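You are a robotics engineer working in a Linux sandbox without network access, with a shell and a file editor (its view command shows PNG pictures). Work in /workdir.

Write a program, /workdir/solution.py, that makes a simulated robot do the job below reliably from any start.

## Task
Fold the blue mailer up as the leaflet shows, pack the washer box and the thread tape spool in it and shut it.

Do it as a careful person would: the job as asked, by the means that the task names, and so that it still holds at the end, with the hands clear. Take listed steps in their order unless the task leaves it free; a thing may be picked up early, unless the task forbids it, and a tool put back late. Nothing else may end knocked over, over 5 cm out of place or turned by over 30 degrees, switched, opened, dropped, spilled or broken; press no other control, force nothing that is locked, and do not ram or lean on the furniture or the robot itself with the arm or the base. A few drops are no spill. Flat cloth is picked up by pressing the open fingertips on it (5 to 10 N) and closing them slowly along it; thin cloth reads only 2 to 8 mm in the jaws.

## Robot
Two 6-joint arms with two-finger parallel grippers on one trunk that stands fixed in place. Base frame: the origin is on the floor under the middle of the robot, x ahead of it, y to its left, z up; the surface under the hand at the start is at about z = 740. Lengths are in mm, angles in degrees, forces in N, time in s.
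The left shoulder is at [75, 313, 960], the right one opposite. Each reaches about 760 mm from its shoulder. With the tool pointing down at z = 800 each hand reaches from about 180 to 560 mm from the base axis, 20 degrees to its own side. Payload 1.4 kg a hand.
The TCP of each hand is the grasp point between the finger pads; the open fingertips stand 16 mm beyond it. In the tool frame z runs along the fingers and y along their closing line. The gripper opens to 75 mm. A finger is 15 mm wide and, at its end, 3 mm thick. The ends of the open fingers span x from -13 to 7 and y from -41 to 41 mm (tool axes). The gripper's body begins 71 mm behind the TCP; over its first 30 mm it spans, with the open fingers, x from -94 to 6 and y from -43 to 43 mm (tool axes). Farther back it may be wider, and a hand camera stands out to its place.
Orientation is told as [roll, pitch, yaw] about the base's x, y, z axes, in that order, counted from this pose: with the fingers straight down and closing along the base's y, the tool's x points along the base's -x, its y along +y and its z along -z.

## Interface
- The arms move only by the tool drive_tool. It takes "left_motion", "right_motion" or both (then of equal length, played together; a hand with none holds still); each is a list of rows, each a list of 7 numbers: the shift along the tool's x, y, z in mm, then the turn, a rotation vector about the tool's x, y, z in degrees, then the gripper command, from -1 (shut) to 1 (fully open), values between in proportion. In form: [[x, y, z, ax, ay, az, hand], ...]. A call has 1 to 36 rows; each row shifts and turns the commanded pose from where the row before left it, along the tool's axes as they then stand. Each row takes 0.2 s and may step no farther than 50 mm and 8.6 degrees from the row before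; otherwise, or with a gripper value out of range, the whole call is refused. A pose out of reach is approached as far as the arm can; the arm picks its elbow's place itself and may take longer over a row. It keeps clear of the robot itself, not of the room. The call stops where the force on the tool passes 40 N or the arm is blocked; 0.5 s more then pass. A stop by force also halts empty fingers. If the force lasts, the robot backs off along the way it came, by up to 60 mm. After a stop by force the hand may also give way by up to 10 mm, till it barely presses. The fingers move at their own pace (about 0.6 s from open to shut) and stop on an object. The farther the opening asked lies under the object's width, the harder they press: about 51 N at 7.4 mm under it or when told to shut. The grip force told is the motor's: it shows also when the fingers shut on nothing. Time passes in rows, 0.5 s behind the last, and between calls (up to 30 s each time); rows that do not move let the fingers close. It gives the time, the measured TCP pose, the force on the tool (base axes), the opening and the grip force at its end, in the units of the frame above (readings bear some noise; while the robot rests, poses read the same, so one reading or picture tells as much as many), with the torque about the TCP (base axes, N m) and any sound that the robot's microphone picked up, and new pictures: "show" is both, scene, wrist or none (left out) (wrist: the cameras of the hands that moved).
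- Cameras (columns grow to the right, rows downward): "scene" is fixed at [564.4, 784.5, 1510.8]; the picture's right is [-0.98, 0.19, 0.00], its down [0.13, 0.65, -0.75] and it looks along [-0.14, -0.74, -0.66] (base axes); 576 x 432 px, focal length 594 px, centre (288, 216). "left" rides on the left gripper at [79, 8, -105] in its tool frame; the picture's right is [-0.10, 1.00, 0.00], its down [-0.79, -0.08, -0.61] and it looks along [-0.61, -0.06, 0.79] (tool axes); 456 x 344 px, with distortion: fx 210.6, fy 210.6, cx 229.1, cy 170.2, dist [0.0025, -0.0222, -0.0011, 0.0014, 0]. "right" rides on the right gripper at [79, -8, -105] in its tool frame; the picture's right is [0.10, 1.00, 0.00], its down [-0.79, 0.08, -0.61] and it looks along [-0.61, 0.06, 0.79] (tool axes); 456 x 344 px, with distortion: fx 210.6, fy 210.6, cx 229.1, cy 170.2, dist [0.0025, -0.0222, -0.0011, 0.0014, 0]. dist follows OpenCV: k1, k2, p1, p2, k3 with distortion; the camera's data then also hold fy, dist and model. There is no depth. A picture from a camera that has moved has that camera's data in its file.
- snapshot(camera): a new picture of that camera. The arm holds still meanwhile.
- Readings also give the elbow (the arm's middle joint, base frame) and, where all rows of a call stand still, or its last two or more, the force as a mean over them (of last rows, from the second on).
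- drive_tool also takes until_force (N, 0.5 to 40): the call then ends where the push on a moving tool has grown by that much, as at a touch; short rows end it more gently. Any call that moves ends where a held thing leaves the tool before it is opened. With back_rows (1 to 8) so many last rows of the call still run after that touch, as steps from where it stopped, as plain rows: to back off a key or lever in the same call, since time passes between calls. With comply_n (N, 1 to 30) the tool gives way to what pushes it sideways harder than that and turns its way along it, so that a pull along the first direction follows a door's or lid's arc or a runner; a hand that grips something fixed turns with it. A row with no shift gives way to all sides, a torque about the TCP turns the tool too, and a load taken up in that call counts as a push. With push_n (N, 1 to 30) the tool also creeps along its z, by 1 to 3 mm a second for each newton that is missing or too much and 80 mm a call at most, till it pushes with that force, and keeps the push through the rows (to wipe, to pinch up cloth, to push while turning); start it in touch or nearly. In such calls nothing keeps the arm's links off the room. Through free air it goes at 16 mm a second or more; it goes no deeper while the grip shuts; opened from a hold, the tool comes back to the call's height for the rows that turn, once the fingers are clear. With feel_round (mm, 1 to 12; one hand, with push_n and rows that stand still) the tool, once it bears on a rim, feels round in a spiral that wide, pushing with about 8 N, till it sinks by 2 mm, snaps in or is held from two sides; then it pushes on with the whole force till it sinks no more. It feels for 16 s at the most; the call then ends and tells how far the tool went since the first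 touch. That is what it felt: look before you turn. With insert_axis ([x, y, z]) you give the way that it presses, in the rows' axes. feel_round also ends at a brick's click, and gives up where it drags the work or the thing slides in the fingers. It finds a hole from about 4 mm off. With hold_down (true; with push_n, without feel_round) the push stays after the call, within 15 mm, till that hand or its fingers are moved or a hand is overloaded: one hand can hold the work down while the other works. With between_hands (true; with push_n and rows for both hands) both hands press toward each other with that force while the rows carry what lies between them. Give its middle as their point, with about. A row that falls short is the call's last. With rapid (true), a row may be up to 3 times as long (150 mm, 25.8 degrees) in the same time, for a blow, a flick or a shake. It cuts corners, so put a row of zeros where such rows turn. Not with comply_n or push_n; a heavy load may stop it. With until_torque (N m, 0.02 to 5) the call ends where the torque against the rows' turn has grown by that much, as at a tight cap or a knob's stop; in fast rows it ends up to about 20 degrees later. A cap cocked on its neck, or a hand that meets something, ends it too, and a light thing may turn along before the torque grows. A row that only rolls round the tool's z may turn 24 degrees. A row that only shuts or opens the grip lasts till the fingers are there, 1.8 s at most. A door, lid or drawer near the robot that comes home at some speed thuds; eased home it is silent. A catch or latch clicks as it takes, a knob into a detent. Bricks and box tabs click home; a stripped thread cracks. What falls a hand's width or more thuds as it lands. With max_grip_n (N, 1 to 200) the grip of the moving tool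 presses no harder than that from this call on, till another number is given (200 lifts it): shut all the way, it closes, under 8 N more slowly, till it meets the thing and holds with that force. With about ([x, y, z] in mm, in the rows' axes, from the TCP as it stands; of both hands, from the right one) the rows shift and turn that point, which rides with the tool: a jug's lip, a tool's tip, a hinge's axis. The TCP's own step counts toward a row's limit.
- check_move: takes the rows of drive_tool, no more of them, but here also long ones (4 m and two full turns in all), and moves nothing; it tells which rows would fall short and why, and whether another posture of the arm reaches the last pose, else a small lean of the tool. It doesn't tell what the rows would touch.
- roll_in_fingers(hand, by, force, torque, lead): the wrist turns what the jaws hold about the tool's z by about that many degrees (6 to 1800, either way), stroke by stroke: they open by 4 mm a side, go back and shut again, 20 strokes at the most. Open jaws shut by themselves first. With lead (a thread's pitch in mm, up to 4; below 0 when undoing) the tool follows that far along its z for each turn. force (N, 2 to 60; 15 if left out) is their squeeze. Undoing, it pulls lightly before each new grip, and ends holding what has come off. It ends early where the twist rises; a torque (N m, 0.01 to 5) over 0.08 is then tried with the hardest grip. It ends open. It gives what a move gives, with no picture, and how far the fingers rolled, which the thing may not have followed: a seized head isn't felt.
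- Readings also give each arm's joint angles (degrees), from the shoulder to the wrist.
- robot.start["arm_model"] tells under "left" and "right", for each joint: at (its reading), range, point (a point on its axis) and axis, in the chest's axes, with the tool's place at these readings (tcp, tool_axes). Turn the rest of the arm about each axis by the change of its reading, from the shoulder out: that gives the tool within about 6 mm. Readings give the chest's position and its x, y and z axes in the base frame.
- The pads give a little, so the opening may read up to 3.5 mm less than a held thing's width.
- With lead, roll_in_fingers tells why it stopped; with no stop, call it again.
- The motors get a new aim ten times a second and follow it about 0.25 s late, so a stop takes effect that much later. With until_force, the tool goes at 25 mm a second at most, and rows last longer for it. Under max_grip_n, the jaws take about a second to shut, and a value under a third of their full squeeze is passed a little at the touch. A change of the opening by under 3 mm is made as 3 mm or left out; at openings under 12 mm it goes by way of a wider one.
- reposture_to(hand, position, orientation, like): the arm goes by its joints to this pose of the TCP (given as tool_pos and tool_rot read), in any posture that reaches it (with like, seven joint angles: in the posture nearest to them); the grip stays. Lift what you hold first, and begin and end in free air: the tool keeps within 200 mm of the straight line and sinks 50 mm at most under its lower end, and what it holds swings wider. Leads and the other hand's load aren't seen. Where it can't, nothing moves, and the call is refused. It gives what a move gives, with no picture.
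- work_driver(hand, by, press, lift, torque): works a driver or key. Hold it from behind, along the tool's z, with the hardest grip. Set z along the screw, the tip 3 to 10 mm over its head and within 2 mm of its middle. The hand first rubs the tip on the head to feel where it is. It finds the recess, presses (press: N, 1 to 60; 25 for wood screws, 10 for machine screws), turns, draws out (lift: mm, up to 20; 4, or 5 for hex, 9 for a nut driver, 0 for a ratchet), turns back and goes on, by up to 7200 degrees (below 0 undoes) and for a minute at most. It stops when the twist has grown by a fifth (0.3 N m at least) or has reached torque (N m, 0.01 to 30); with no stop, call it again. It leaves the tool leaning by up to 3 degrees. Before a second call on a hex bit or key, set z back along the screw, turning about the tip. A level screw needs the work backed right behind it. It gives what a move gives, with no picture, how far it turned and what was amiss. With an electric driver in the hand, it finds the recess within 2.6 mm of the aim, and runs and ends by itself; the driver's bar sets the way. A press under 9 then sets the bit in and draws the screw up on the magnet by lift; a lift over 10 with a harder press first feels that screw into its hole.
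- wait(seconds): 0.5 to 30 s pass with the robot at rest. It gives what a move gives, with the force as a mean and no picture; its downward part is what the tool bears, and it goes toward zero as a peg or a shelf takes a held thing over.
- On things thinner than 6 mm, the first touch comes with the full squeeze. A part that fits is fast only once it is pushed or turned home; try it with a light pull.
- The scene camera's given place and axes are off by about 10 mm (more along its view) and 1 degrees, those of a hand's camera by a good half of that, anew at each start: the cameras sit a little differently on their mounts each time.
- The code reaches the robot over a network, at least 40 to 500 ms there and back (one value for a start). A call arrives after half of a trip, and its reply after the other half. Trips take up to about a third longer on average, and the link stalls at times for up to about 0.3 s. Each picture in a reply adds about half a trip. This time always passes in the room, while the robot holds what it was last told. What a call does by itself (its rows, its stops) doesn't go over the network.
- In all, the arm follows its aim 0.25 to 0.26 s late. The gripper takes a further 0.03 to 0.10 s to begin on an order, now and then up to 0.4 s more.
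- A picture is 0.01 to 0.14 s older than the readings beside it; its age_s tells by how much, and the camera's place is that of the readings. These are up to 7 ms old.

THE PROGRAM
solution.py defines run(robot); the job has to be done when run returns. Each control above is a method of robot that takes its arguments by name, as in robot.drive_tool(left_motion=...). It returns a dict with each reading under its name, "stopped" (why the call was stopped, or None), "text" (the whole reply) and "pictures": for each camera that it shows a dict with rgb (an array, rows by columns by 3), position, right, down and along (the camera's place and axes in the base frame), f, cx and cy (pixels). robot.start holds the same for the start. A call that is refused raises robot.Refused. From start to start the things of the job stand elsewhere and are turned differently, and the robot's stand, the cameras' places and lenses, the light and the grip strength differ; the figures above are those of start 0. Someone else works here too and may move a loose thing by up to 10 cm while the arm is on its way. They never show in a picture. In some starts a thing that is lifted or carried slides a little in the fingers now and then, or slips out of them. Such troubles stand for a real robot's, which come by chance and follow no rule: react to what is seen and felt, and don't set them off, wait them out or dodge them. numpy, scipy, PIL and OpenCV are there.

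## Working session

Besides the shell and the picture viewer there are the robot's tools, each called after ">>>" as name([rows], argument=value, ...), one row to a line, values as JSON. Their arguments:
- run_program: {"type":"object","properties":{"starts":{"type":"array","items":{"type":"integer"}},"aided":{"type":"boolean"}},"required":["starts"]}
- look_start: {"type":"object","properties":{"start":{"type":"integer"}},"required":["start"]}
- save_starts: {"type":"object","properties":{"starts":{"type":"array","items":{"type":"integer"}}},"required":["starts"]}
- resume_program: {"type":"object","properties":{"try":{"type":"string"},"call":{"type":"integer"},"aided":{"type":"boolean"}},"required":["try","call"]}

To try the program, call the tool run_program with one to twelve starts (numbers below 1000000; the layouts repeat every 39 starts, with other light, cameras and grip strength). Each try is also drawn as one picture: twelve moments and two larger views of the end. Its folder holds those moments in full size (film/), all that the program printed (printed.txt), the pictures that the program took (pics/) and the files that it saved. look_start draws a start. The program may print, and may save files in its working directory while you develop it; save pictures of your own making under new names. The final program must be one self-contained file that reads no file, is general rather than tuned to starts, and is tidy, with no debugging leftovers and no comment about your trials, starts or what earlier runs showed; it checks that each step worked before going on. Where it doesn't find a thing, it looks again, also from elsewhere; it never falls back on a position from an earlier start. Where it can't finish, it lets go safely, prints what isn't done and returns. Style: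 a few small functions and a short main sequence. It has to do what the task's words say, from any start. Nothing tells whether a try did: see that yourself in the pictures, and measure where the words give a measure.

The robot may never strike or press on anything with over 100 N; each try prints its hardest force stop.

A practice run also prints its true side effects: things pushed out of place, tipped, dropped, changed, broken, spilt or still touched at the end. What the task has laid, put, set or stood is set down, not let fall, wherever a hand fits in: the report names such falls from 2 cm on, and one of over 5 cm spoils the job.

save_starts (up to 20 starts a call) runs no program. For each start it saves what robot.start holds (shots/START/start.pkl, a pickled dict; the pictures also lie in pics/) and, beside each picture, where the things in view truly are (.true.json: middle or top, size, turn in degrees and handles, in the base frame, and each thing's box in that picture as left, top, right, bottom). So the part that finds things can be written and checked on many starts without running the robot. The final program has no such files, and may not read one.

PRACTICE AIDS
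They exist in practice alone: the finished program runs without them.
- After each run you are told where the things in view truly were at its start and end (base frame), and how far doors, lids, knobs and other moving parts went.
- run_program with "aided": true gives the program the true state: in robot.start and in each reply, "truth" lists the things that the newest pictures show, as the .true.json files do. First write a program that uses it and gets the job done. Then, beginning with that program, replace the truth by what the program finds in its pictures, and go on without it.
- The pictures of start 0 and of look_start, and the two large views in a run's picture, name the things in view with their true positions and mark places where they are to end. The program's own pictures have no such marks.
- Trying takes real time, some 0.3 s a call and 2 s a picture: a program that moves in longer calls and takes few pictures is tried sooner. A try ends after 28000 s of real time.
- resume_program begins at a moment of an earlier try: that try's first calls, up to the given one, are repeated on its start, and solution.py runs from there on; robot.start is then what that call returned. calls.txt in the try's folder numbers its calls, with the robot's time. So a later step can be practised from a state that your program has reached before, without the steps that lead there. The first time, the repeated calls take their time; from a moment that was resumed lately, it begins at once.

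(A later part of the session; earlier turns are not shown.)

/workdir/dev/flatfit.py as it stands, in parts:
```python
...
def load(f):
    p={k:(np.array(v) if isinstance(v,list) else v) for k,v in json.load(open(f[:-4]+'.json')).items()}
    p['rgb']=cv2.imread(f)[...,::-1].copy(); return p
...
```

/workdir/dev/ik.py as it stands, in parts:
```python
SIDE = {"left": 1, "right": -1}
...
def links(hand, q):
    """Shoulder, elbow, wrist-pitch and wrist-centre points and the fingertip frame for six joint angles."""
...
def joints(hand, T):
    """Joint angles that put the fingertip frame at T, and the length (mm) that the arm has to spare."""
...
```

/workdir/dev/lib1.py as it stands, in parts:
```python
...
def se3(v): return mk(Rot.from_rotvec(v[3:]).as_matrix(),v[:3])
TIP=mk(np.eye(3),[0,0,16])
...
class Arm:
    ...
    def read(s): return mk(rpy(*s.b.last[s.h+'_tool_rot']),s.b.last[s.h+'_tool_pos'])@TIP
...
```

View /workdir/tmp/a.png

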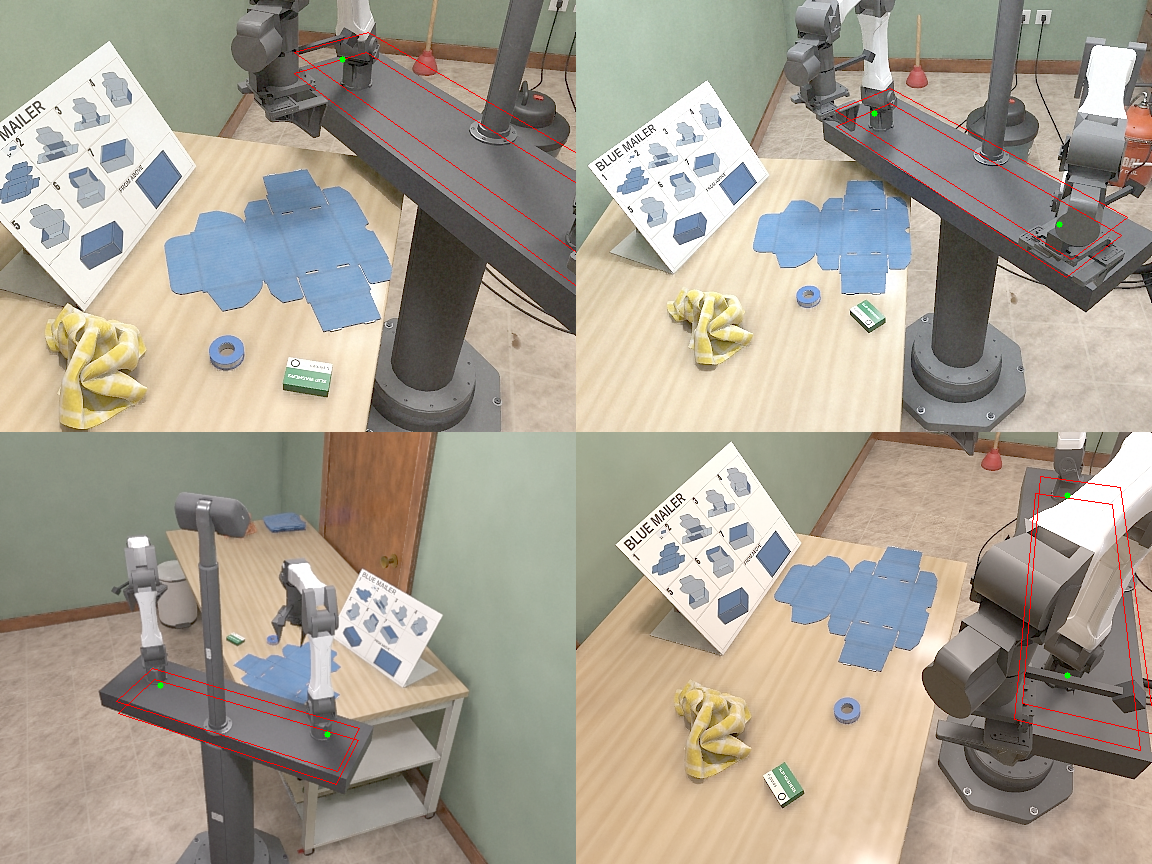

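```bash
cd /workdir; ls; ls dev runs; cat dev/model.py; cat dev/lib1.py; cat dev/ik.py
```

```text
dev
pics
runs
shots
solution.py
start0
tmp
dev:
e1.py
e2.py
e3.py
e4.py
fing.py
fing2.py
flatfit.py
ik.py
kin.py
lib0.py
lib1.py
model.py
mont.py
t1.py
t2.py

runs:
003_start0
004_start0
005_start0
006_start18
007_start18
008_start0
009_start0
010_start18
011_start0
012_start1
012_start10
THICK = 3.0


def mirrored(points):
    return [(-x, y) for x, y in points[::-1]]


def build_panels():
    """name -> (parent, point on the crease, crease axis, outline), in the flat blank's frame."""
    def whole(half):
        return half + mirrored(half)
    panels = {
        "base": (None, None, None, whole([(88.2, -53.9), (88.2, 53.9)])),
        "front": ("base", (0, -53.9), (-1, 0), whole([(0.1, -100.9), (5.5, -102.4), (9.5, -106.4), (11, -111.9),
                                                      (85, -111.9), (85, -53.9)])),
        "back": ("base", (0, 53.9), (1, 0), whole([(85, 53.9), (85, 111.9)])),
        "lid": ("back", (0, 111.9), (1, 0), whole([(77, 111.9), (77, 216.6)])),
        "flap": ("lid", (0, 216.6), (1, 0), whole([(73, 216.6), (73, 244), (71, 254), (65.4, 262.4), (57, 268),
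                                                   (47, 270)])),
    }
    ear = [(85, 57.5), (131, 57.5), (134.6, 61), (134.6, 94), (110, 108), (85, 110)]
    sides = {
        "outer": ("base", 88.2, [(88.2, -54.5), (146.2, -54.5), (146.2, 54.5), (88.2, 54.5)]),
        "top": ("outer", 146.2, [(146.2, -51), (153.2, -51), (153.2, 51), (146.2, 51)]),
        "inner": ("top", 153.2, [(153.2, -51), (208, -48), (208, 48), (153.2, 51)]),
        "fear": ("front", 85, [(x, -y) for x, y in ear[::-1]]),
        "bear": ("back", 85, ear),
        "wing": ("lid", 77, [(77, 114), (87, 117), (97, 123), (108, 133), (118, 146), (126, 160), (126, 193),
                             (77, 210)]),
    }
    for side, sign in (("R", 1), ("L", -1)):
        for name, (parent, x, outline) in sides.items():
            panels[name + side] = (parent + side if parent in sides else parent, (sign * x, 0), (0, -sign),
                                   outline if sign > 0 else mirrored(outline))
    return panels


PANELS = build_panels()
import numpy as np, cv2, pickle
from scipy.spatial.transform import Rotation as Rot
from scipy.ndimage import map_coordinates
np.set_printoptions(precision=1,suppress=True,linewidth=200)
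R0=np.diag([-1.,1.,-1.]); inv=np.linalg.inv
def rpy(r,p,y): return Rot.from_euler('xyz',[r,p,y],degrees=True).as_matrix()@R0
def mk(R,p):
    T=np.eye(4); T[:3,:3]=R; T[:3,3]=p; return T
def camT(p): return mk(Rot.from_matrix(np.c_[p['right'],p['down'],p['along']]).as_matrix(),p['position'])
def pix(p,X):
    x=X[...,0]/X[...,2]; y=X[...,1]/X[...,2]
    if 'dist' in p:
        k1,k2,p1,p2,k3=p['dist']; r2=np.minimum(x*x+y*y,2.2); g=1+k1*r2+k2*r2**2+k3*r2**3
        x,y=x*g+2*p1*x*y+p2*(r2+2*x*x), y*g+p1*(r2+2*y*y)+2*p2*x*y
    return np.stack([p['cx']+p['f']*x,p['cy']+p.get('fy',p['f'])*y],-1)
def tf(T,P): return np.asarray(P,float)@T[:3,:3].T+T[:3,3]
def se3(v): return mk(Rot.from_rotvec(v[3:]).as_matrix(),v[:3])
TIP=mk(np.eye(3),[0,0,16])
NOM={'left':se3([79.2,7.7,-104.2,-0.4964,-0.5475,1.6017]),'right':se3([79.2,-7.8,-104.4,-0.5337,-0.4839,1.4153])}
def fingerpts(half=37.5):
    ZA=np.array([14,8,0,-10,-20,-30,-40.]); ZB=np.array([13,8,0,-10,-20,-30,-40.])
    A=[3.42,4.5,5.92,7.65,11.58,15.82,19.99];B=[-6.64,-12.42,-20.61,-28.76,-37.15,-45.61,-54.0]; P=[];D=[];O=[]
    for s in(-1,1):
        for z in np.arange(14,-40,-2.):
            f=lambda z:np.array([6,s*(half+np.interp(-z,-ZA,A)),z]); P.append(f(z));D.append(f(z-1)-f(z));O.append([0,s,0])
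        for z in np.arange(13,-40,-2.):
            f=lambda z:np.array([np.interp(-z,-ZB,B),s*(half+2.54*(16-z)/56),z]); P.append(f(z));D.append(f(z-1)-f(z));O.append([0,-s,0])
        for y in (1,1.5,2,1,1.5,2): P.append([6,s*(half+y),16]);D.append([0,1,0]);O.append([0,0,1])
    return np.array(P),np.array(D),np.array(O,float)
def calib(p,h):
    P,D,O=fingerpts(); v=np.zeros(6); PR=np.r_[[1/5.]*3,[1/.01]*3]
    img=cv2.GaussianBlur(p['rgb'].astype(np.float32).max(-1),(0,0),.6)
    for W in (25,25,15,8,4,3,2,2):
        Ci=inv(NOM[h]@se3(v)); u=pix(p,tf(Ci,P)); e=pix(p,tf(Ci,P+.3*D))-u
        n=np.c_[e[:,1],-e[:,0]]; n/=np.linalg.norm(n,axis=1)[:,None]; n*=np.sign(((pix(p,tf(Ci,P+O*.3))-u)*n).sum(1))[:,None]
        s=np.arange(-W-3,W+3.1,.5); U=u[:,None]+s[None,:,None]*n[:,None]; q=map_coordinates(img,[U[...,1],U[...,0]],order=1,mode='nearest')
        g=(q[:,7:-5]-q[:,5:-7])*(q[:,12:]>q[:,:-12]*1.4+10)*(q[:,:-12]<100); i=g.argmax(1); ii=np.clip(i,1,g.shape[1]-2)
        a_,b_,c_=[g[np.arange(len(i)),ii+k] for k in(-1,0,1)]; r=s[6:-6][i]+np.clip(.25*(a_-c_)/np.minimum(a_-2*b_+c_,-1e-6),-.25,.25)
        m=u+r[:,None]*n; ok=g.max(1)>6
        res=lambda v:((pix(p,tf(inv(NOM[h]@se3(v)),P))-m)*n).sum(1)
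        for it in range(4):
            r=res(v); J=np.stack([(res(v+np.eye(6)[j]*1e-4)-r)/1e-4 for j in range(6)],1); w=ok/(1+(r/(W/(3+it)))**2)/max(1,W/3)**2
            v=v-np.linalg.solve(J.T@(J*w[:,None])+np.diag(PR**2),J.T@(w*r)+PR**2*v)
    print('calib',h,v*[1,1,1,57,57,57],ok.sum(),'%.2f'%np.median(abs(r[ok])))
    return NOM[h]@se3(v)
def samples():
    polys=[np.array(v[3],np.float32) for v in PANELS.values()]
    P=[];N=[]
    for q in polys:
        for a,b in zip(q,np.roll(q,-1,0)):
            L=np.linalg.norm(b-a); d=(b-a)/L; n=np.array([d[1],-d[0]])
            k=int(L//4)
            for t in (np.arange(k)+.5)/max(k,1):
                x=a+t*(b-a)
                if all(cv2.pointPolygonTest(r,tuple(map(float,x+n*s)),False)<0 for r in polys for s in(1.5,6)): P.append([*x,THICK]);N.append([*n,0])
    return np.array(P),np.array(N)
def flatfit(p,C,sig=(25,15,8,4,3,3)):
    P,N=samples()
    f=cv2.GaussianBlur(p['rgb'].astype(np.float32),(0,0),.6); b=(f[...,2]-f[...,0])/(f[...,2]+f[...,0]+20); d=f[...,2]-f[...,0]
    for W in sig:
      for rep in range(2):
        Ci=inv(C); X=tf(Ci,P); u=pix(p,X); e=pix(p,tf(Ci,P+np.cross([0,0,1],N)*.5))-u
        n=np.c_[e[:,1],-e[:,0]]; n/=np.linalg.norm(n,axis=1)[:,None]; n*=np.sign(((pix(p,tf(Ci,P+N*.5))-u)*n).sum(1))[:,None]
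        s=np.arange(-W-3,W+3.1,.5); U=u[:,None]+s[None,:,None]*n[:,None]
        v=map_coordinates(b,[U[...,1],U[...,0]],order=1,cval=np.nan); dv=map_coordinates(d,[U[...,1],U[...,0]],order=1,cval=np.nan)
        ok=(v[:,:-12]>.12)&(v[:,12:]<-.08); g=np.where(ok,np.nan_to_num(dv[:,5:-7]-dv[:,7:-5]),0)*np.exp(-(s[6:-6]/W)**2/2)
        i=g.argmax(1); good=(g.max(1)>3)&(X[:,2]>20); r=s[6:-6][i]
        ii=np.clip(i,1,g.shape[1]-2); a_,b_,c_=[g[np.arange(len(i)),ii+k] for k in(-1,0,1)]; r=r+np.clip(.25*(a_-c_)/np.minimum(a_-2*b_+c_,-1e-6),-.25,.25)
        J=np.stack([((pix(p,tf(inv(C@se3(np.eye(6)[k]*h)),P))-u)*n).sum(1)/h for k,h in enumerate([.1]*3+[1e-4]*3)],1)
        w=good*1.
        for it in range(5):
            x=np.linalg.solve(J.T@(J*w[:,None])+np.diag([1e-2]*3+[300]*3)*W/3,J.T@(w*r)); w=good/(1+((r-J@x)/(W/4))**2)
        C=C@se3(x)
    return C,good.sum(),np.median(abs((r-J@x)[good]))
def aim(z,x):
    z=np.array(z,float); z/=np.linalg.norm(z); x=np.array(x,float); x-=z*(x@z); x/=np.linalg.norm(x); return np.c_[x,np.cross(z,x),z]
def sd(a): return np.sin(np.radians(a))
def cd(a): return np.cos(np.radians(a))
class Arm:
    def __init__(s,bot,h):
        s.b=bot; s.h=h; s.cmd=s.read(); s.grip=min(1,bot.last[h+'_opening']/37.5-1); s.mount=NOM[h]; s.M=None
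    def read(s): return mk(rpy(*s.b.last[s.h+'_tool_rot']),s.b.last[s.h+'_tool_pos'])@TIP
    def here(s): return inv(s.M)@s.read()
    def want(s): return inv(s.M)@s.cmd
    def force(s): return s.M[:3,:3].T@s.b.last[s.h+'_contact_force']
    def rows(s,way,step=30,ang=7,grip=None):
        out=[]
        if grip is not None: s.grip=grip
        for q,Q in way:
            A=s.cmd; B=s.M@mk(s.want()[:3,:3] if Q is None else Q,q)
            w=Rot.from_matrix(A[:3,:3].T@B[:3,:3]).as_rotvec(); d=B[:3,3]-A[:3,3]
            n=int(max(1,np.ceil(np.linalg.norm(d)/step),np.ceil(np.degrees(np.linalg.norm(w))/ang)))
            for i in range(1,n+1):
                T=mk(A[:3,:3]@Rot.from_rotvec(w*i/n).as_matrix(),A[:3,3]+d*i/n); D=TIP@inv(s.cmd)@T@inv(TIP); s.cmd=T
                out.append([float(v) for v in [*D[:3,3],*np.degrees(w/n),s.grip]])
        return out
    def go(s,p,R=None,**k): return s.path([(p,R)],**k)
    def by(s,d,**k): return s.go(s.want()[:3,3]+d,**k)
    def path(s,way,step=30,grip=None,tag='',ang=7,**k):
        rows=s.rows(way,step,ang,grip=grip)
        for i in range(0,len(rows),36):
            kk=dict(k)
            if i+36<len(rows): kk.pop('show',None)
            s.b.last=s.b.r.drive_tool(**{s.h+'_motion':rows[i:i+36]},**kk); s.b.n+=1
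            if s.b.last['stopped']: s.cmd=s.read(); break
        if tag is not None: s.rep(tag)
        if k.get('show'): s.b.hinges()
    def rep(s,tag=''):
        T=s.here(); print('#%d'%s.b.n,tag,s.h[0],'p',T[:3,3],'e',T[:3,3]-s.want()[:3,3],'F',s.force(),'o',s.b.last[s.h+'_opening'],s.b.last['stopped'] or '',flush=True)
    def snap(s): s.b.n+=1; return s.b.r.snapshot(camera=s.h)['pictures'][s.h]
    def look(s,cal=False):
        p=s.snap()
        if cal: s.mount=calib(p,s.h)
        cam=s.read()@inv(TIP)@s.mount; C,n,r=flatfit(p,inv(s.M)@cam); old=s.here()[:3,3]
        s.M=cam@inv(C); print('look',s.h,n,'%.2f'%r,'tip',s.here()[:3,3],'was',old)
    def settle(s,p,R=None,n=2,**k):
        s.go(p,R,tag=None,**k)
        for i in range(n): s.by((p-s.here()[:3,3])*.8,tag=None)
        s.rep('settled')
class Bot:
    def __init__(s,robot,m=None):
        s.r=robot; s.last=robot.start; s.n=0; s.L=Arm(s,'left'); s.R=Arm(s,'right')
        if m is None: m=[t for t in robot.start['truth'] if t['name']=='blue mailer'][0]
        s.L.M=s.R.M=se3([*m['centre'][:2],740,0,0,np.radians(m['yaw'])]); s.ang={}
    def hinges(s,rep=None):
        T=(rep or s.last).get('truth') or []
        short=lambda n:n.replace('blue mailer ','').replace('right ','R').replace('left ','L').replace(' wall','').replace('wall ','').replace(' ','')
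        s.ang.update({short(t['name']):t['now'] for t in T if 'now' in t})
        print('      ',' '.join('%s=%.0f'%(short(t['name']),t['now']) for t in sorted(T,key=lambda t:t['name']) if 'now' in t and abs(t['now'])>2),*[(t['centre'],t['yaw'],t['tilt']) for t in T if t['name']=='blue mailer'])
    def see(s,cam='scene'): s.n+=1; s.hinges(s.r.snapshot(camera=cam))
SIDE = {"left": 1, "right": -1}
LIMITS = np.array([[-148, 173], [-88, 118], [2, 175], [-88, 88], [2, 178], [-118, 118]], float)
FORE, FORE_TILT = np.hypot(245, 60), np.arctan2(60, 245)


def turn(axis, degrees):
    return Rot.from_rotvec(np.radians(degrees) * np.asarray(axis, float)).as_matrix()


def links(hand, q):
    """Shoulder, elbow, wrist-pitch and wrist-centre points and the fingertip frame for six joint angles."""
    s = SIDE[hand]
    R = turn([0, 0, -s], q[0])
    points = [np.array([60, 300 * s, 960.]) + R @ [20, 0, 0]]
    for angle, link in ((q[1], [0, 0, 264]), (q[2] - 90, [245, 0, 60]), (q[3], [74, 0, 0])):
        R = R @ turn([0, 1, 0], angle)
        points.append(points[-1] + R @ link)
    R = R @ turn([0, 0, s], q[4] - 90) @ turn([-s, 0, 0], q[5]) @ np.array([[0, 0, 1], [0, 1, 0], [-1, 0, 0.]])
    return np.array(points), mk(R, points[-1] + R @ [44, 0, 182.3])


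def joints(hand, T):
    """Joint angles that put the fingertip frame at T, and the length (mm) that the arm has to spare."""
    s = SIDE[hand]
    w = tf(T, [-44, 0, -182.3]) - [60, 300 * s, 960]
    heading = np.degrees(np.arctan2(w[1], w[0]))
    R = turn([0, 0, -1], heading) @ T[:3, :3]
    pitch, swing = np.arctan2(-R[2, 2], R[0, 2]), np.degrees(np.arcsin(R[1, 2]))
    if pitch < -np.pi / 2:
        pitch += 2 * np.pi
    R = (turn([0, 1, 0], np.degrees(pitch)) @ turn([0, 0, 1], swing)).T @ R
    r, z = np.hypot(w[0], w[1]) - 20 - 74 * np.cos(pitch), w[2] + 74 * np.sin(pitch)
    d = np.hypot(r, z)
    bend = np.arccos(np.clip((d * d - 264 ** 2 - FORE ** 2) / (2 * 264 * FORE), -1, 1))
    lean = np.arctan2(r, z) - np.arctan2(FORE * np.sin(bend), 264 + FORE * np.cos(bend))
    q2, q3 = np.degrees(lean), np.degrees(bend + FORE_TILT)
    q = [-s * heading, q2, q3, np.degrees(pitch) - q2 - q3 + 90, 90 + s * swing,
         -s * np.degrees(np.arctan2(R[2, 1], R[1, 1]))]
    return np.array(q), 264 + FORE - d
```

```bash
cd /workdir/dev; cat e3.py; cat e4.py; cat t2.py; cat mont.py; nproc; free -g; python3 -c "import mujoco" ; pip list 2>/dev/null
```

```text
def run(robot):
    b=Bot(robot); L,R=b.L,b.R
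    Rh=aim([-.6,-.3,-1],[1,0,0])
    R.go([20,0,100],Rh); R.look(True); R.go([20,-15,12],grip=-1); R.by([0,0,-36],step=6)
    a=38; Lv=aim([0.1,sd(a),-cd(a)],[-1,0,0]); off=25*Lv[:,1]*np.sign(Lv[1,1])
    L.go([-60,-170,190],aim([0,.3,-1],[-1,0,0])); L.go(off+[-60,-125,70],Lv); L.look(True)
    L.go(off+[-60,-120,-22],grip=1/3); L.go(off+[-60,-97,-22],step=10)
    if L.here()[2,3]-off[2]>-10: return
    def arc(th,r=32): return off+np.array([-60,-54-r*cd(th)-2*sd(th),1.5+r*sd(th)-2*cd(th)])
    cur=-20
    for top,back in ((0,0),(15,15),(30,30),(45,-15),(70,0),(90,20),(110,30),(130,40),(150,60)):
        L.path([(arc(t),None) for t in np.linspace(cur,top,int((top-cur)/8)+2)],show='scene',tag='top %d'%top)
        if back<top:
            L.path([(arc(t,40),None) for t in np.linspace(top,back,int((top-back)/8)+2)],show='scene',tag='back')
        cur=back
        if top==30 and b.ang['front']<5: return
    robot.wait(seconds=20); b.see()
def run(robot):
    b=Bot(robot); L,R=b.L,b.R; rng=np.random.default_rng(1); log=[]
    for A,other in ((L,R),(R,L)):
        home=A.want().copy()
        if A is L: R.go([250,100,200],aim([0,0,-1],[1,0,0]),tag=None)
        base=[0,-1,0] if A is L else [1,0,0]
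        A.go([-20,-20,200],aim([0,0,-1],base),tag=None); A.go([-20,-20,100],tag=None); A.look(True)
        for i in range(36):
            for k in range(100):
                p=rng.uniform([-90,-90,45],[70,70,130]); Rr=aim([*rng.uniform(-.5,.5,2),-1],turn([0,0,1],rng.uniform(-80,80))@base)
                if i%3: p=A.want()[:3,3]+rng.uniform(-20,20,3)*[1,1,.5]; Rr=A.want()[:3,:3]
                q,sp=joints(A.h,A.M@mk(Rr,p))
                if sp>8 and p[2]>40 and (q>LIMITS[:,0]+8).all() and (q<LIMITS[:,1]-8).all(): break
            q0=np.delete(b.last[A.h+'_joint angles'],2)
            A.go(p,Rr,tag=None,step=25 if i%3==0 else 8)
            e=dict(h=A.h,q0=q0,cmd=A.cmd.copy(),read=A.read(),last={k:v for k,v in b.last.items() if k not in('truth','pictures')})
            if i%3!=1:
                pic=A.snap(); cam=A.read()@inv(TIP)@A.mount; C,n,r=flatfit(pic,inv(A.M)@cam); e.update(C=C,n=n,r=r,mount=A.mount)
            log.append(e)
        if A is L: L.go([-20,-20,200],tag=None); L.go([-300,-200,250],aim([0,0,-1],[0,-1,0]),tag=None)
    pickle.dump(log,open('log.pkl','wb'))
exec(open('model.py').read());exec(open('lib1.py').read());exec(open('ik.py').read())
import matplotlib; matplotlib.use('Agg'); import matplotlib.pyplot as plt
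log=pickle.load(open('../runs/012_start1/log.pkl','rb'))
def jac(h,q):
    T=links(h,q)[1]; J=[]
    for j in range(6):
        T2=links(h,q+np.eye(6)[j]*1e-3)[1]; J.append(np.r_[T2[:3,3]-T[:3,3],Rot.from_matrix(T2[:3,:3]@T[:3,:3].T).as_rotvec()]/np.radians(1e-3))
    return np.array(J).T
fig,ax=plt.subplots(3,6,figsize=(16,7.5))
M=se3([354,-14,740,0,0,np.radians(-127)])
for h in SIDE:
    E=[e for e in log if e['h']==h]
    q=np.array([np.delete(e['last'][h+'_joint angles'],2) for e in E]); qc=np.array([joints(h,e['cmd'])[0] for e in E]); q0=np.array([e['q0'] for e in E])
    tau=[]
    for e,qq in zip(E,q):
        J=jac(h,qq); F=np.array(e['last'][h+'_contact_force']); Tq=np.array(e['last'][h+'_ft_torque'])+np.cross(-e['read'][:3,2]*.016,F)
        tau.append(J[:3].T@F/1000+J[3:].T@Tq)
    tau=np.array(tau); ok=abs(q-qc).max(1)<4; print(h,ok.sum())
    for j in range(6):
        ax[0,j].plot(np.clip((qc-q0)[ok,j],-8,8),(q-qc)[ok,j],'.'); ax[1,j].plot((q-qc)[ok,j],tau[ok,j],'.')
        print(j+1,'kp %.0f'%(np.polyfit(np.radians(q-qc)[ok,j],tau[ok,j],1)[0]),end='; ')
    I=[i for i,e in enumerate(E) if 'C' in e and e['n']>100 and ok[i]]
    tr=np.array([joints(h,M@E[i]['C']@inv(E[i]['mount'])@TIP)[0] for i in I])
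    for j in range(6): ax[2,j].plot(np.clip((qc-q0)[I,j],-8,8),(tr-q[I])[:,j],'.')
    d=np.array([(M@E[i]['C']@inv(E[i]['mount'])@TIP)[:3,3]-E[i]['read'][:3,3] for i in I]); print('\ntip err mean',d.mean(0),'sd',d.std(0))
plt.tight_layout(); plt.savefig('/workdir/tmp/a.png',dpi=85)
import sys,cv2,numpy as np,glob,os
# usage: mont.py out cols scale files...
out,cols,sc=sys.argv[1],int(sys.argv[2]),float(sys.argv[3]); fs=sys.argv[4:]
ims=[]
for f in fs:
    im=cv2.imread(f)
    if os.environ.get('CROP'):
        a=[int(v) for v in os.environ['CROP'].split(',')]; im=im[a[1]:a[3],a[0]:a[2]]
    if os.environ.get('GAM'): im=(255*(im/255.)**float(os.environ['GAM'])).astype(np.uint8)
    im=cv2.resize(im,None,fx=sc,fy=sc,interpolation=cv2.INTER_CUBIC if sc>1 else cv2.INTER_AREA)
    cv2.putText(im,os.path.basename(f)[:-4],(3,14),0,0.5,(0,0,255),1); ims.append(im)
H=max(i.shape[0] for i in ims);W=max(i.shape[1] for i in ims)
rows=-(-len(ims)//cols); M=np.zeros((rows*H,cols*W,3),np.uint8)
for k,i in enumerate(ims): M[k//cols*H:k//cols*H+i.shape[0],k%cols*W:k%cols*W+i.shape[1]]=i
cv2.imwrite(out,M)
2
               total        used        free      shared  buff/cache   available
Mem:               3           0           3           0           0           3
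Swap:              0           0           0
```

View /workdir/start0/pics/000_scene.png

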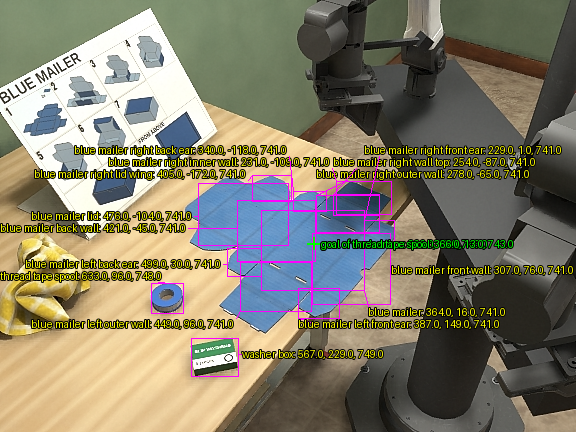

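```bash
cd /workdir/dev; cat > plot.py <<'EOF'
import cv2, numpy as np
def plots(grid,path,W=260,H=200):
    rows=len(grid); cols=max(len(r) for r in grid); M=np.full((rows*H,cols*W,3),255,np.uint8)
    C=[(200,0,0),(0,0,220),(0,150,0),(0,140,220),(150,0,150),(0,0,0)]
    for i,r in enumerate(grid):
        for j,(title,series) in enumerate(r):
            xs=np.concatenate([np.asarray(s[0],float) for s in series]); ys=np.concatenate([np.asarray(s[1],float) for s in series])
            x0,x1,y0,y1=np.nanmin(xs),np.nanmax(xs)+1e-9,np.nanmin(ys),np.nanmax(ys)+1e-9
            P=lambda x,y:(int(j*W+38+(x-x0)/(x1-x0)*(W-48)),int(i*H+H-20-(y-y0)/(y1-y0)*(H-40)))
            cv2.rectangle(M,P(x0,y0),P(x1,y1),(180,180,180))
            if y0<0<y1: cv2.line(M,P(x0,0),P(x1,0),(200,200,200))
            if x0<0<x1: cv2.line(M,P(0,y0),P(0,y1),(200,200,200))
            for k,s in enumerate(series):
                pts=[P(x,y) for x,y in zip(s[0],s[1]) if np.isfinite(x+y)]
                for p in pts: cv2.circle(M,p,2,C[k%6],-1)
                if len(s)>2:
                    for a,b in zip(pts,pts[1:]): cv2.line(M,a,b,C[k%6])
            t=lambda s,p:cv2.putText(M,s,p,0,.38,(0,0,0),1,cv2.LINE_AA)
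            t(title,(j*W+50,i*H+13)); t('%.3g'%y1,(j*W,i*H+25)); t('%.3g'%y0,(j*W,i*H+H-20)); t('%.3g'%x0,(j*W+35,i*H+H-6)); t('%.3g'%x1,(j*W+W-40,i*H+H-6))
    cv2.imwrite(path,M)
EOF
cat > t2.py <<'EOF'
exec(open('model.py').read());exec(open('lib1.py').read());exec(open('ik.py').read())
from plot import plots
log=pickle.load(open('../runs/012_start1/log.pkl','rb'))
def jac(h,q):
    T=links(h,q)[1]; J=[]
    for j in range(6):
        T2=links(h,q+np.eye(6)[j]*1e-3)[1]; J.append(np.r_[T2[:3,3]-T[:3,3],Rot.from_matrix(T2[:3,:3]@T[:3,:3].T).as_rotvec()]/np.radians(1e-3))
    return np.array(J).T
G=[[('J%d %s'%(j+1,t),[]) for j in range(6)] for t in('lag vs move','tau vs lag','true-read vs move')]
M=se3([354,-14,740,0,0,np.radians(-127)])
for h in SIDE:
    E=[e for e in log if e['h']==h]
    q=np.array([np.delete(e['last'][h+'_joint angles'],2) for e in E]); qc=np.array([joints(h,e['cmd'])[0] for e in E]); q0=np.array([e['q0'] for e in E])
    tau=[]
    for e,qq in zip(E,q):
        J=jac(h,qq); F=np.array(e['last'][h+'_contact_force']); Tq=np.array(e['last'][h+'_ft_torque'])+np.cross(-e['read'][:3,2]*.016,F)
        tau.append(J[:3].T@F/1000+J[3:].T@Tq)
    tau=np.array(tau); ok=abs(q-qc).max(1)<4; print(h,ok.sum())
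    for j in range(6):
        G[0][j][1].append((np.clip((qc-q0)[ok,j],-8,8),(q-qc)[ok,j])); G[1][j][1].append(((q-qc)[ok,j],tau[ok,j]))
        print(j+1,'kp %.0f'%(np.polyfit(np.radians(q-qc)[ok,j],tau[ok,j],1)[0]),end='; ')
    I=[i for i,e in enumerate(E) if 'C' in e and e['n']>100 and ok[i]]
    tr=np.array([joints(h,M@E[i]['C']@inv(E[i]['mount'])@TIP)[0] for i in I])
    for j in range(6): G[2][j][1].append((np.clip((qc-q0)[I,j],-8,8),(tr-q[I])[:,j]))
    d=np.array([(M@E[i]['C']@inv(E[i]['mount'])@TIP)[:3,3]-E[i]['read'][:3,3] for i in I]); print('\ntip err mean',d.mean(0),'sd',d.std(0))
plots(G,'/workdir/tmp/a.png')
EOF
python3 t2.py
```

```text
left 0Traceback (most recent call last):
  File "/workdir/dev/t2.py", line 21, in <module>
    print(j+1,'kp %.0f'%(np.polyfit(np.radians(q-qc)[ok,j],tau[ok,j],1)[0]),end='; ')
                         ~~~~~~~~~~^^^^^^^^^^^^^^^^^^^^^^^^^^^^^^^^^^^^
    raise TypeError("expected non-empty vector for x")
TypeError: expected non-empty vector for x
```

View /workdir/tmp/a.png

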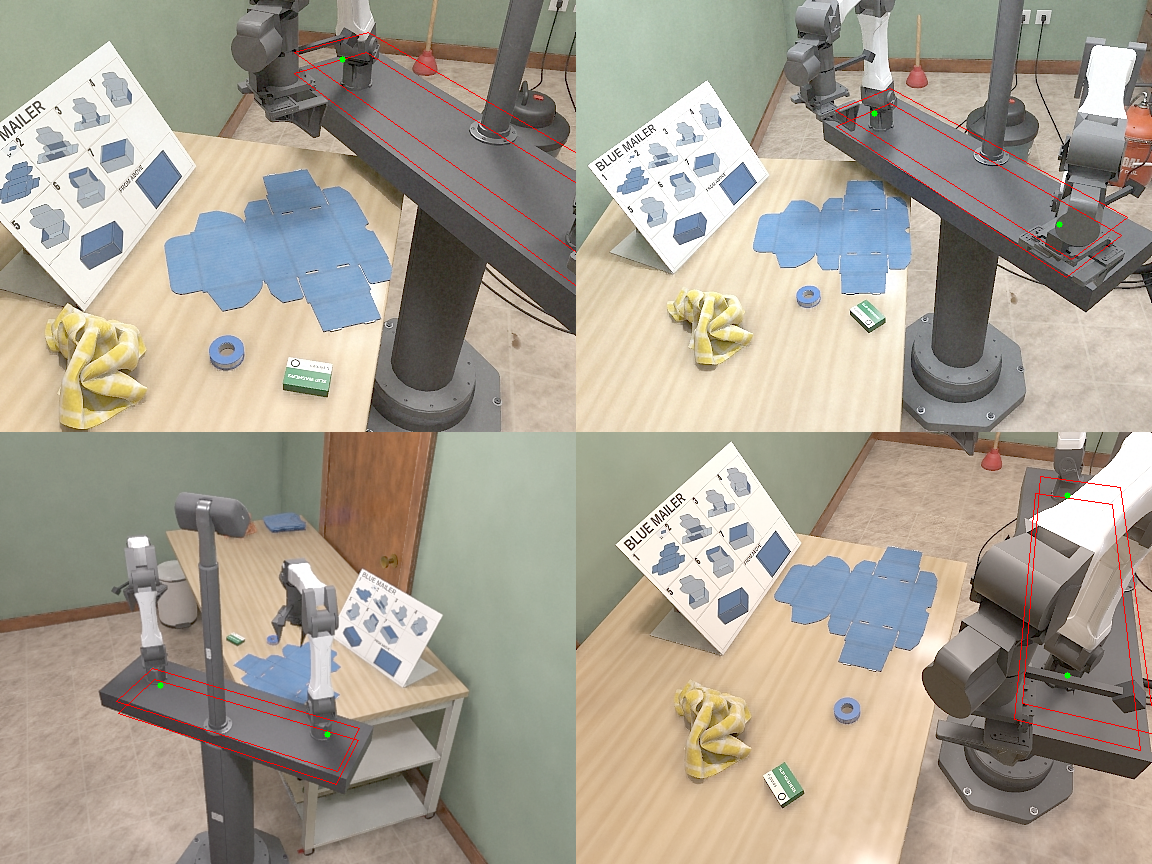

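```bash
cd /workdir/dev; cat > t3.py <<'EOF'
exec(open('model.py').read());exec(open('lib1.py').read());exec(open('ik.py').read())
log=pickle.load(open('../runs/012_start1/log.pkl','rb'))
for e in log[::4]:
    h=e['h']; q=np.delete(e['last'][h+'_joint angles'],2)
    print(h[0],q,joints(h,e['cmd'])[0]-q,joints(h,e['read'])[0]-q,e['last']['stopped'],e['cmd'][:3,3]-e['read'][:3,3])
EOF
python3 t3.py; head -30 ../runs/012_start1/printed.txt; ls ../runs/012_start1 ../runs/012_start10
```

```text
l [ 58.9  41.3  79.9  55.  112.   19.9] [ 5.1  1.2 -0.5  0.1  8.1  5. ] [-0.  -0.  -0.  -0.1 -0.   0. ] None [-10.5 -13.2   1.6]
l [ 29.5  28.  103.3  49.4  69.9  54.4] [ 5.5 -6.2  6.  -6.3  5.8  5.5] [-0.  -0.   0.  -0.  -0.1 -0.1] None [-12.2 -14.    3.2]
l [ 20.5  24.6  99.6  46.2  62.2 -17.7] [ 5.2 -7.   6.2 -5.8  5.8  3.9] [ 0.1 -0.   0.  -0.  -0.1  0. ] None [-12.6 -14.3  10.7]
l [ 54.2  55.4  47.1  78.   94.2 -34.7] [ 6.4  0.5  1.6 -2.2  7.1  6.1] [-0.  -0.2  0.2 -0.2  0.   0. ] None [-25.3 -21.6  -5.9]
l [36.2 54.1 65.2 72.2 96.6  8.5] [ 6.2 -4.1  7.3 -4.7  5.3  7.2] [-0.   0.  -0.1  0.  -0.  -0. ] None [-23.2 -19.1   0.2]
l [22.  72.2 35.5 87.9 71.  54.4] [  4.9 -12.   18.6 -12.9   3.9   6.3] [ 0.   0.2 -0.2  0.1  0.   0.1] None [-17.4 -24.    7.9]
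l [ 34.3  66.7  42.   87.6  74.9 -66.9] [ 5.2 -6.   9.3 -7.7  5.2  6.4] [ 0.  -0.   0.1 -0.1  0.1  0.1] None [-13.3 -19.8   5.5]
l [47.6 43.7 85.9 58.  99.8  1.8] [ 6.5  1.5 -1.  -0.2  6.4  7.5] [ 0.1 -0.1  0.1 -0.1 -0.  -0. ] None [-14.3 -22.2  -3.5]
l [ 30.2  36.   95.3  46.8  77.4 -85. ] [ 6.7 -4.6  4.7 -5.3  6.4  5.8] [ 0.   0.   0.  -0.1 -0.1  0. ] None [-12.3 -24.2  14.5]
r [46.  40.7 64.7 71.1 90.  -6.6] [ 15.4  10.6   6.  -26.6   7.2 -35.3] [-0.  -0.  -0.   0.  -0.   0.1] None [ -11.6  111.5 -100.3]
r [ 38.9  -8.4 121.8  59.2  88.8  56.8] [ -0.4  25.8  -1.1 -36.3  -3.6 -49.8] [ 0.  -0.  -0.   0.1  0.1  0.1] None [  99.8   51.6 -108.7]
r [ 33.8 -12.1 113.1  73.5  87.3  50.3] [  1.   22.1   2.8 -36.8  -3.3 -48.5] [ 0.   0.   0.  -0.1 -0.1  0.1] None [ 108.9   53.2 -105.9]
r [40.1 44.6 58.1 88.  90.5  0.7] [ 19.5  19.6 -16.9 -14.4  17.3 -16.2] [ 0.   0.  -0.1  0.  -0.  -0.1] None [ 15.3 137.2 -85.8]
r [ 38.7  15.5  99.1  83.2  95.3 100. ] [ 14.   16.1  -2.  -30.4  18.6 -21.4] [-0.  -0.   0.   0.   0.1  0. ] None [ 61.6  88.1 -96.3]
r [ 20.2  14.5 107.1  40.2  64.5  46.6] [ 20.7  26.9 -25.7  -6.3   4.3 -21.4] [-0.  -0.1  0.  -0.  -0.   0.1] None [  8.2 156.3 -73.2]
r [ 45.9  16.8 106.9  63.3  99.4 -41.2] [ 11.4  19.6  -1.9 -34.1  15.9 -28.1] [ 0.  0. -0.  0.  0. -0.] None [ 81.8 118.8 -85.5]
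r [ 17.4   0.7 133.3  36.9  57.4  73.6] [ 15.9  34.3 -26.9  -9.2   6.1 -26.1] [ 0.1  0.  -0.   0.   0.1 -0. ] None [ 51.   97.2 -94.5]
r [ 23.4  21.1  95.7  52.9  56.  -26. ] [ 20.6  26.2 -27.7  -0.3   8.4 -21.8] [0.  0.  0.  0.  0.1 0. ] None [ 15.6 149.1 -73.9]
calib left [ 0.7  2.6  5.  -0.2  0.1 -0.1] 117 0.09
look left 241 0.17 tip [-22.8 -22.9 104.3] was [-19.  -17.1 108.3]
calib right [ -1.2   0.2 -13.9  -0.4   0.2   0.3] 106 0.10
look right 215 0.16 tip [ -3.3  -1.  153.2] was [ -7.4  -6.7 154.8]
../runs/012_start1:
calls.txt
film
film.png
log.pkl
pics
printed.txt
solution.py

../runs/012_start10:
film
film.png
pics
printed.txt
solution.py
```

```bash
cd /workdir/dev; cat ../runs/012_start1/calls.txt | cut -c1-260 | head -12;  cat ../runs/012_start1/calls.txt | cut -c1-260 | sed -n 62,76p; cat ../runs/012_start10/printed.txt | head
```

```text
1 2.2 s drive_tool
2 6.2 s drive_tool
3 7.6 s drive_tool
4 7.7 s snapshot
5 9.2 s drive_tool
6 9.3 s snapshot
7 10.7 s drive_tool
8 11.9 s drive_tool
9 12.0 s snapshot
10 15.1 s drive_tool
11 15.1 s snapshot
12 16.3 s drive_tool
62 68.8 s drive_tool
63 70.2 s drive_tool
64 70.3 s snapshot
65 71.7 s drive_tool
66 72.7 s drive_tool
67 75.2 s drive_tool
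68 76.5 s drive_tool
69 76.5 s snapshot
70 77.5 s drive_tool
71 77.6 s snapshot
72 78.5 s drive_tool
73 79.7 s drive_tool
74 79.8 s snapshot
75 82.8 s drive_tool
76 82.9 s snapshot
Traceback (most recent call last):
  File "solution.py", line 212, in run
    if A is L: R.go([250,100,200],aim([0,0,-1],[1,0,0]),tag=None)
               ~~~~^^^^^^^^^^^^^^^^^^^^^^^^^^^^^^^^^^^^^^^^^^^^^^
  File "solution.py", line 135, in go
    def go(s,p,R=None,**k): return s.path([(p,R)],**k)
```

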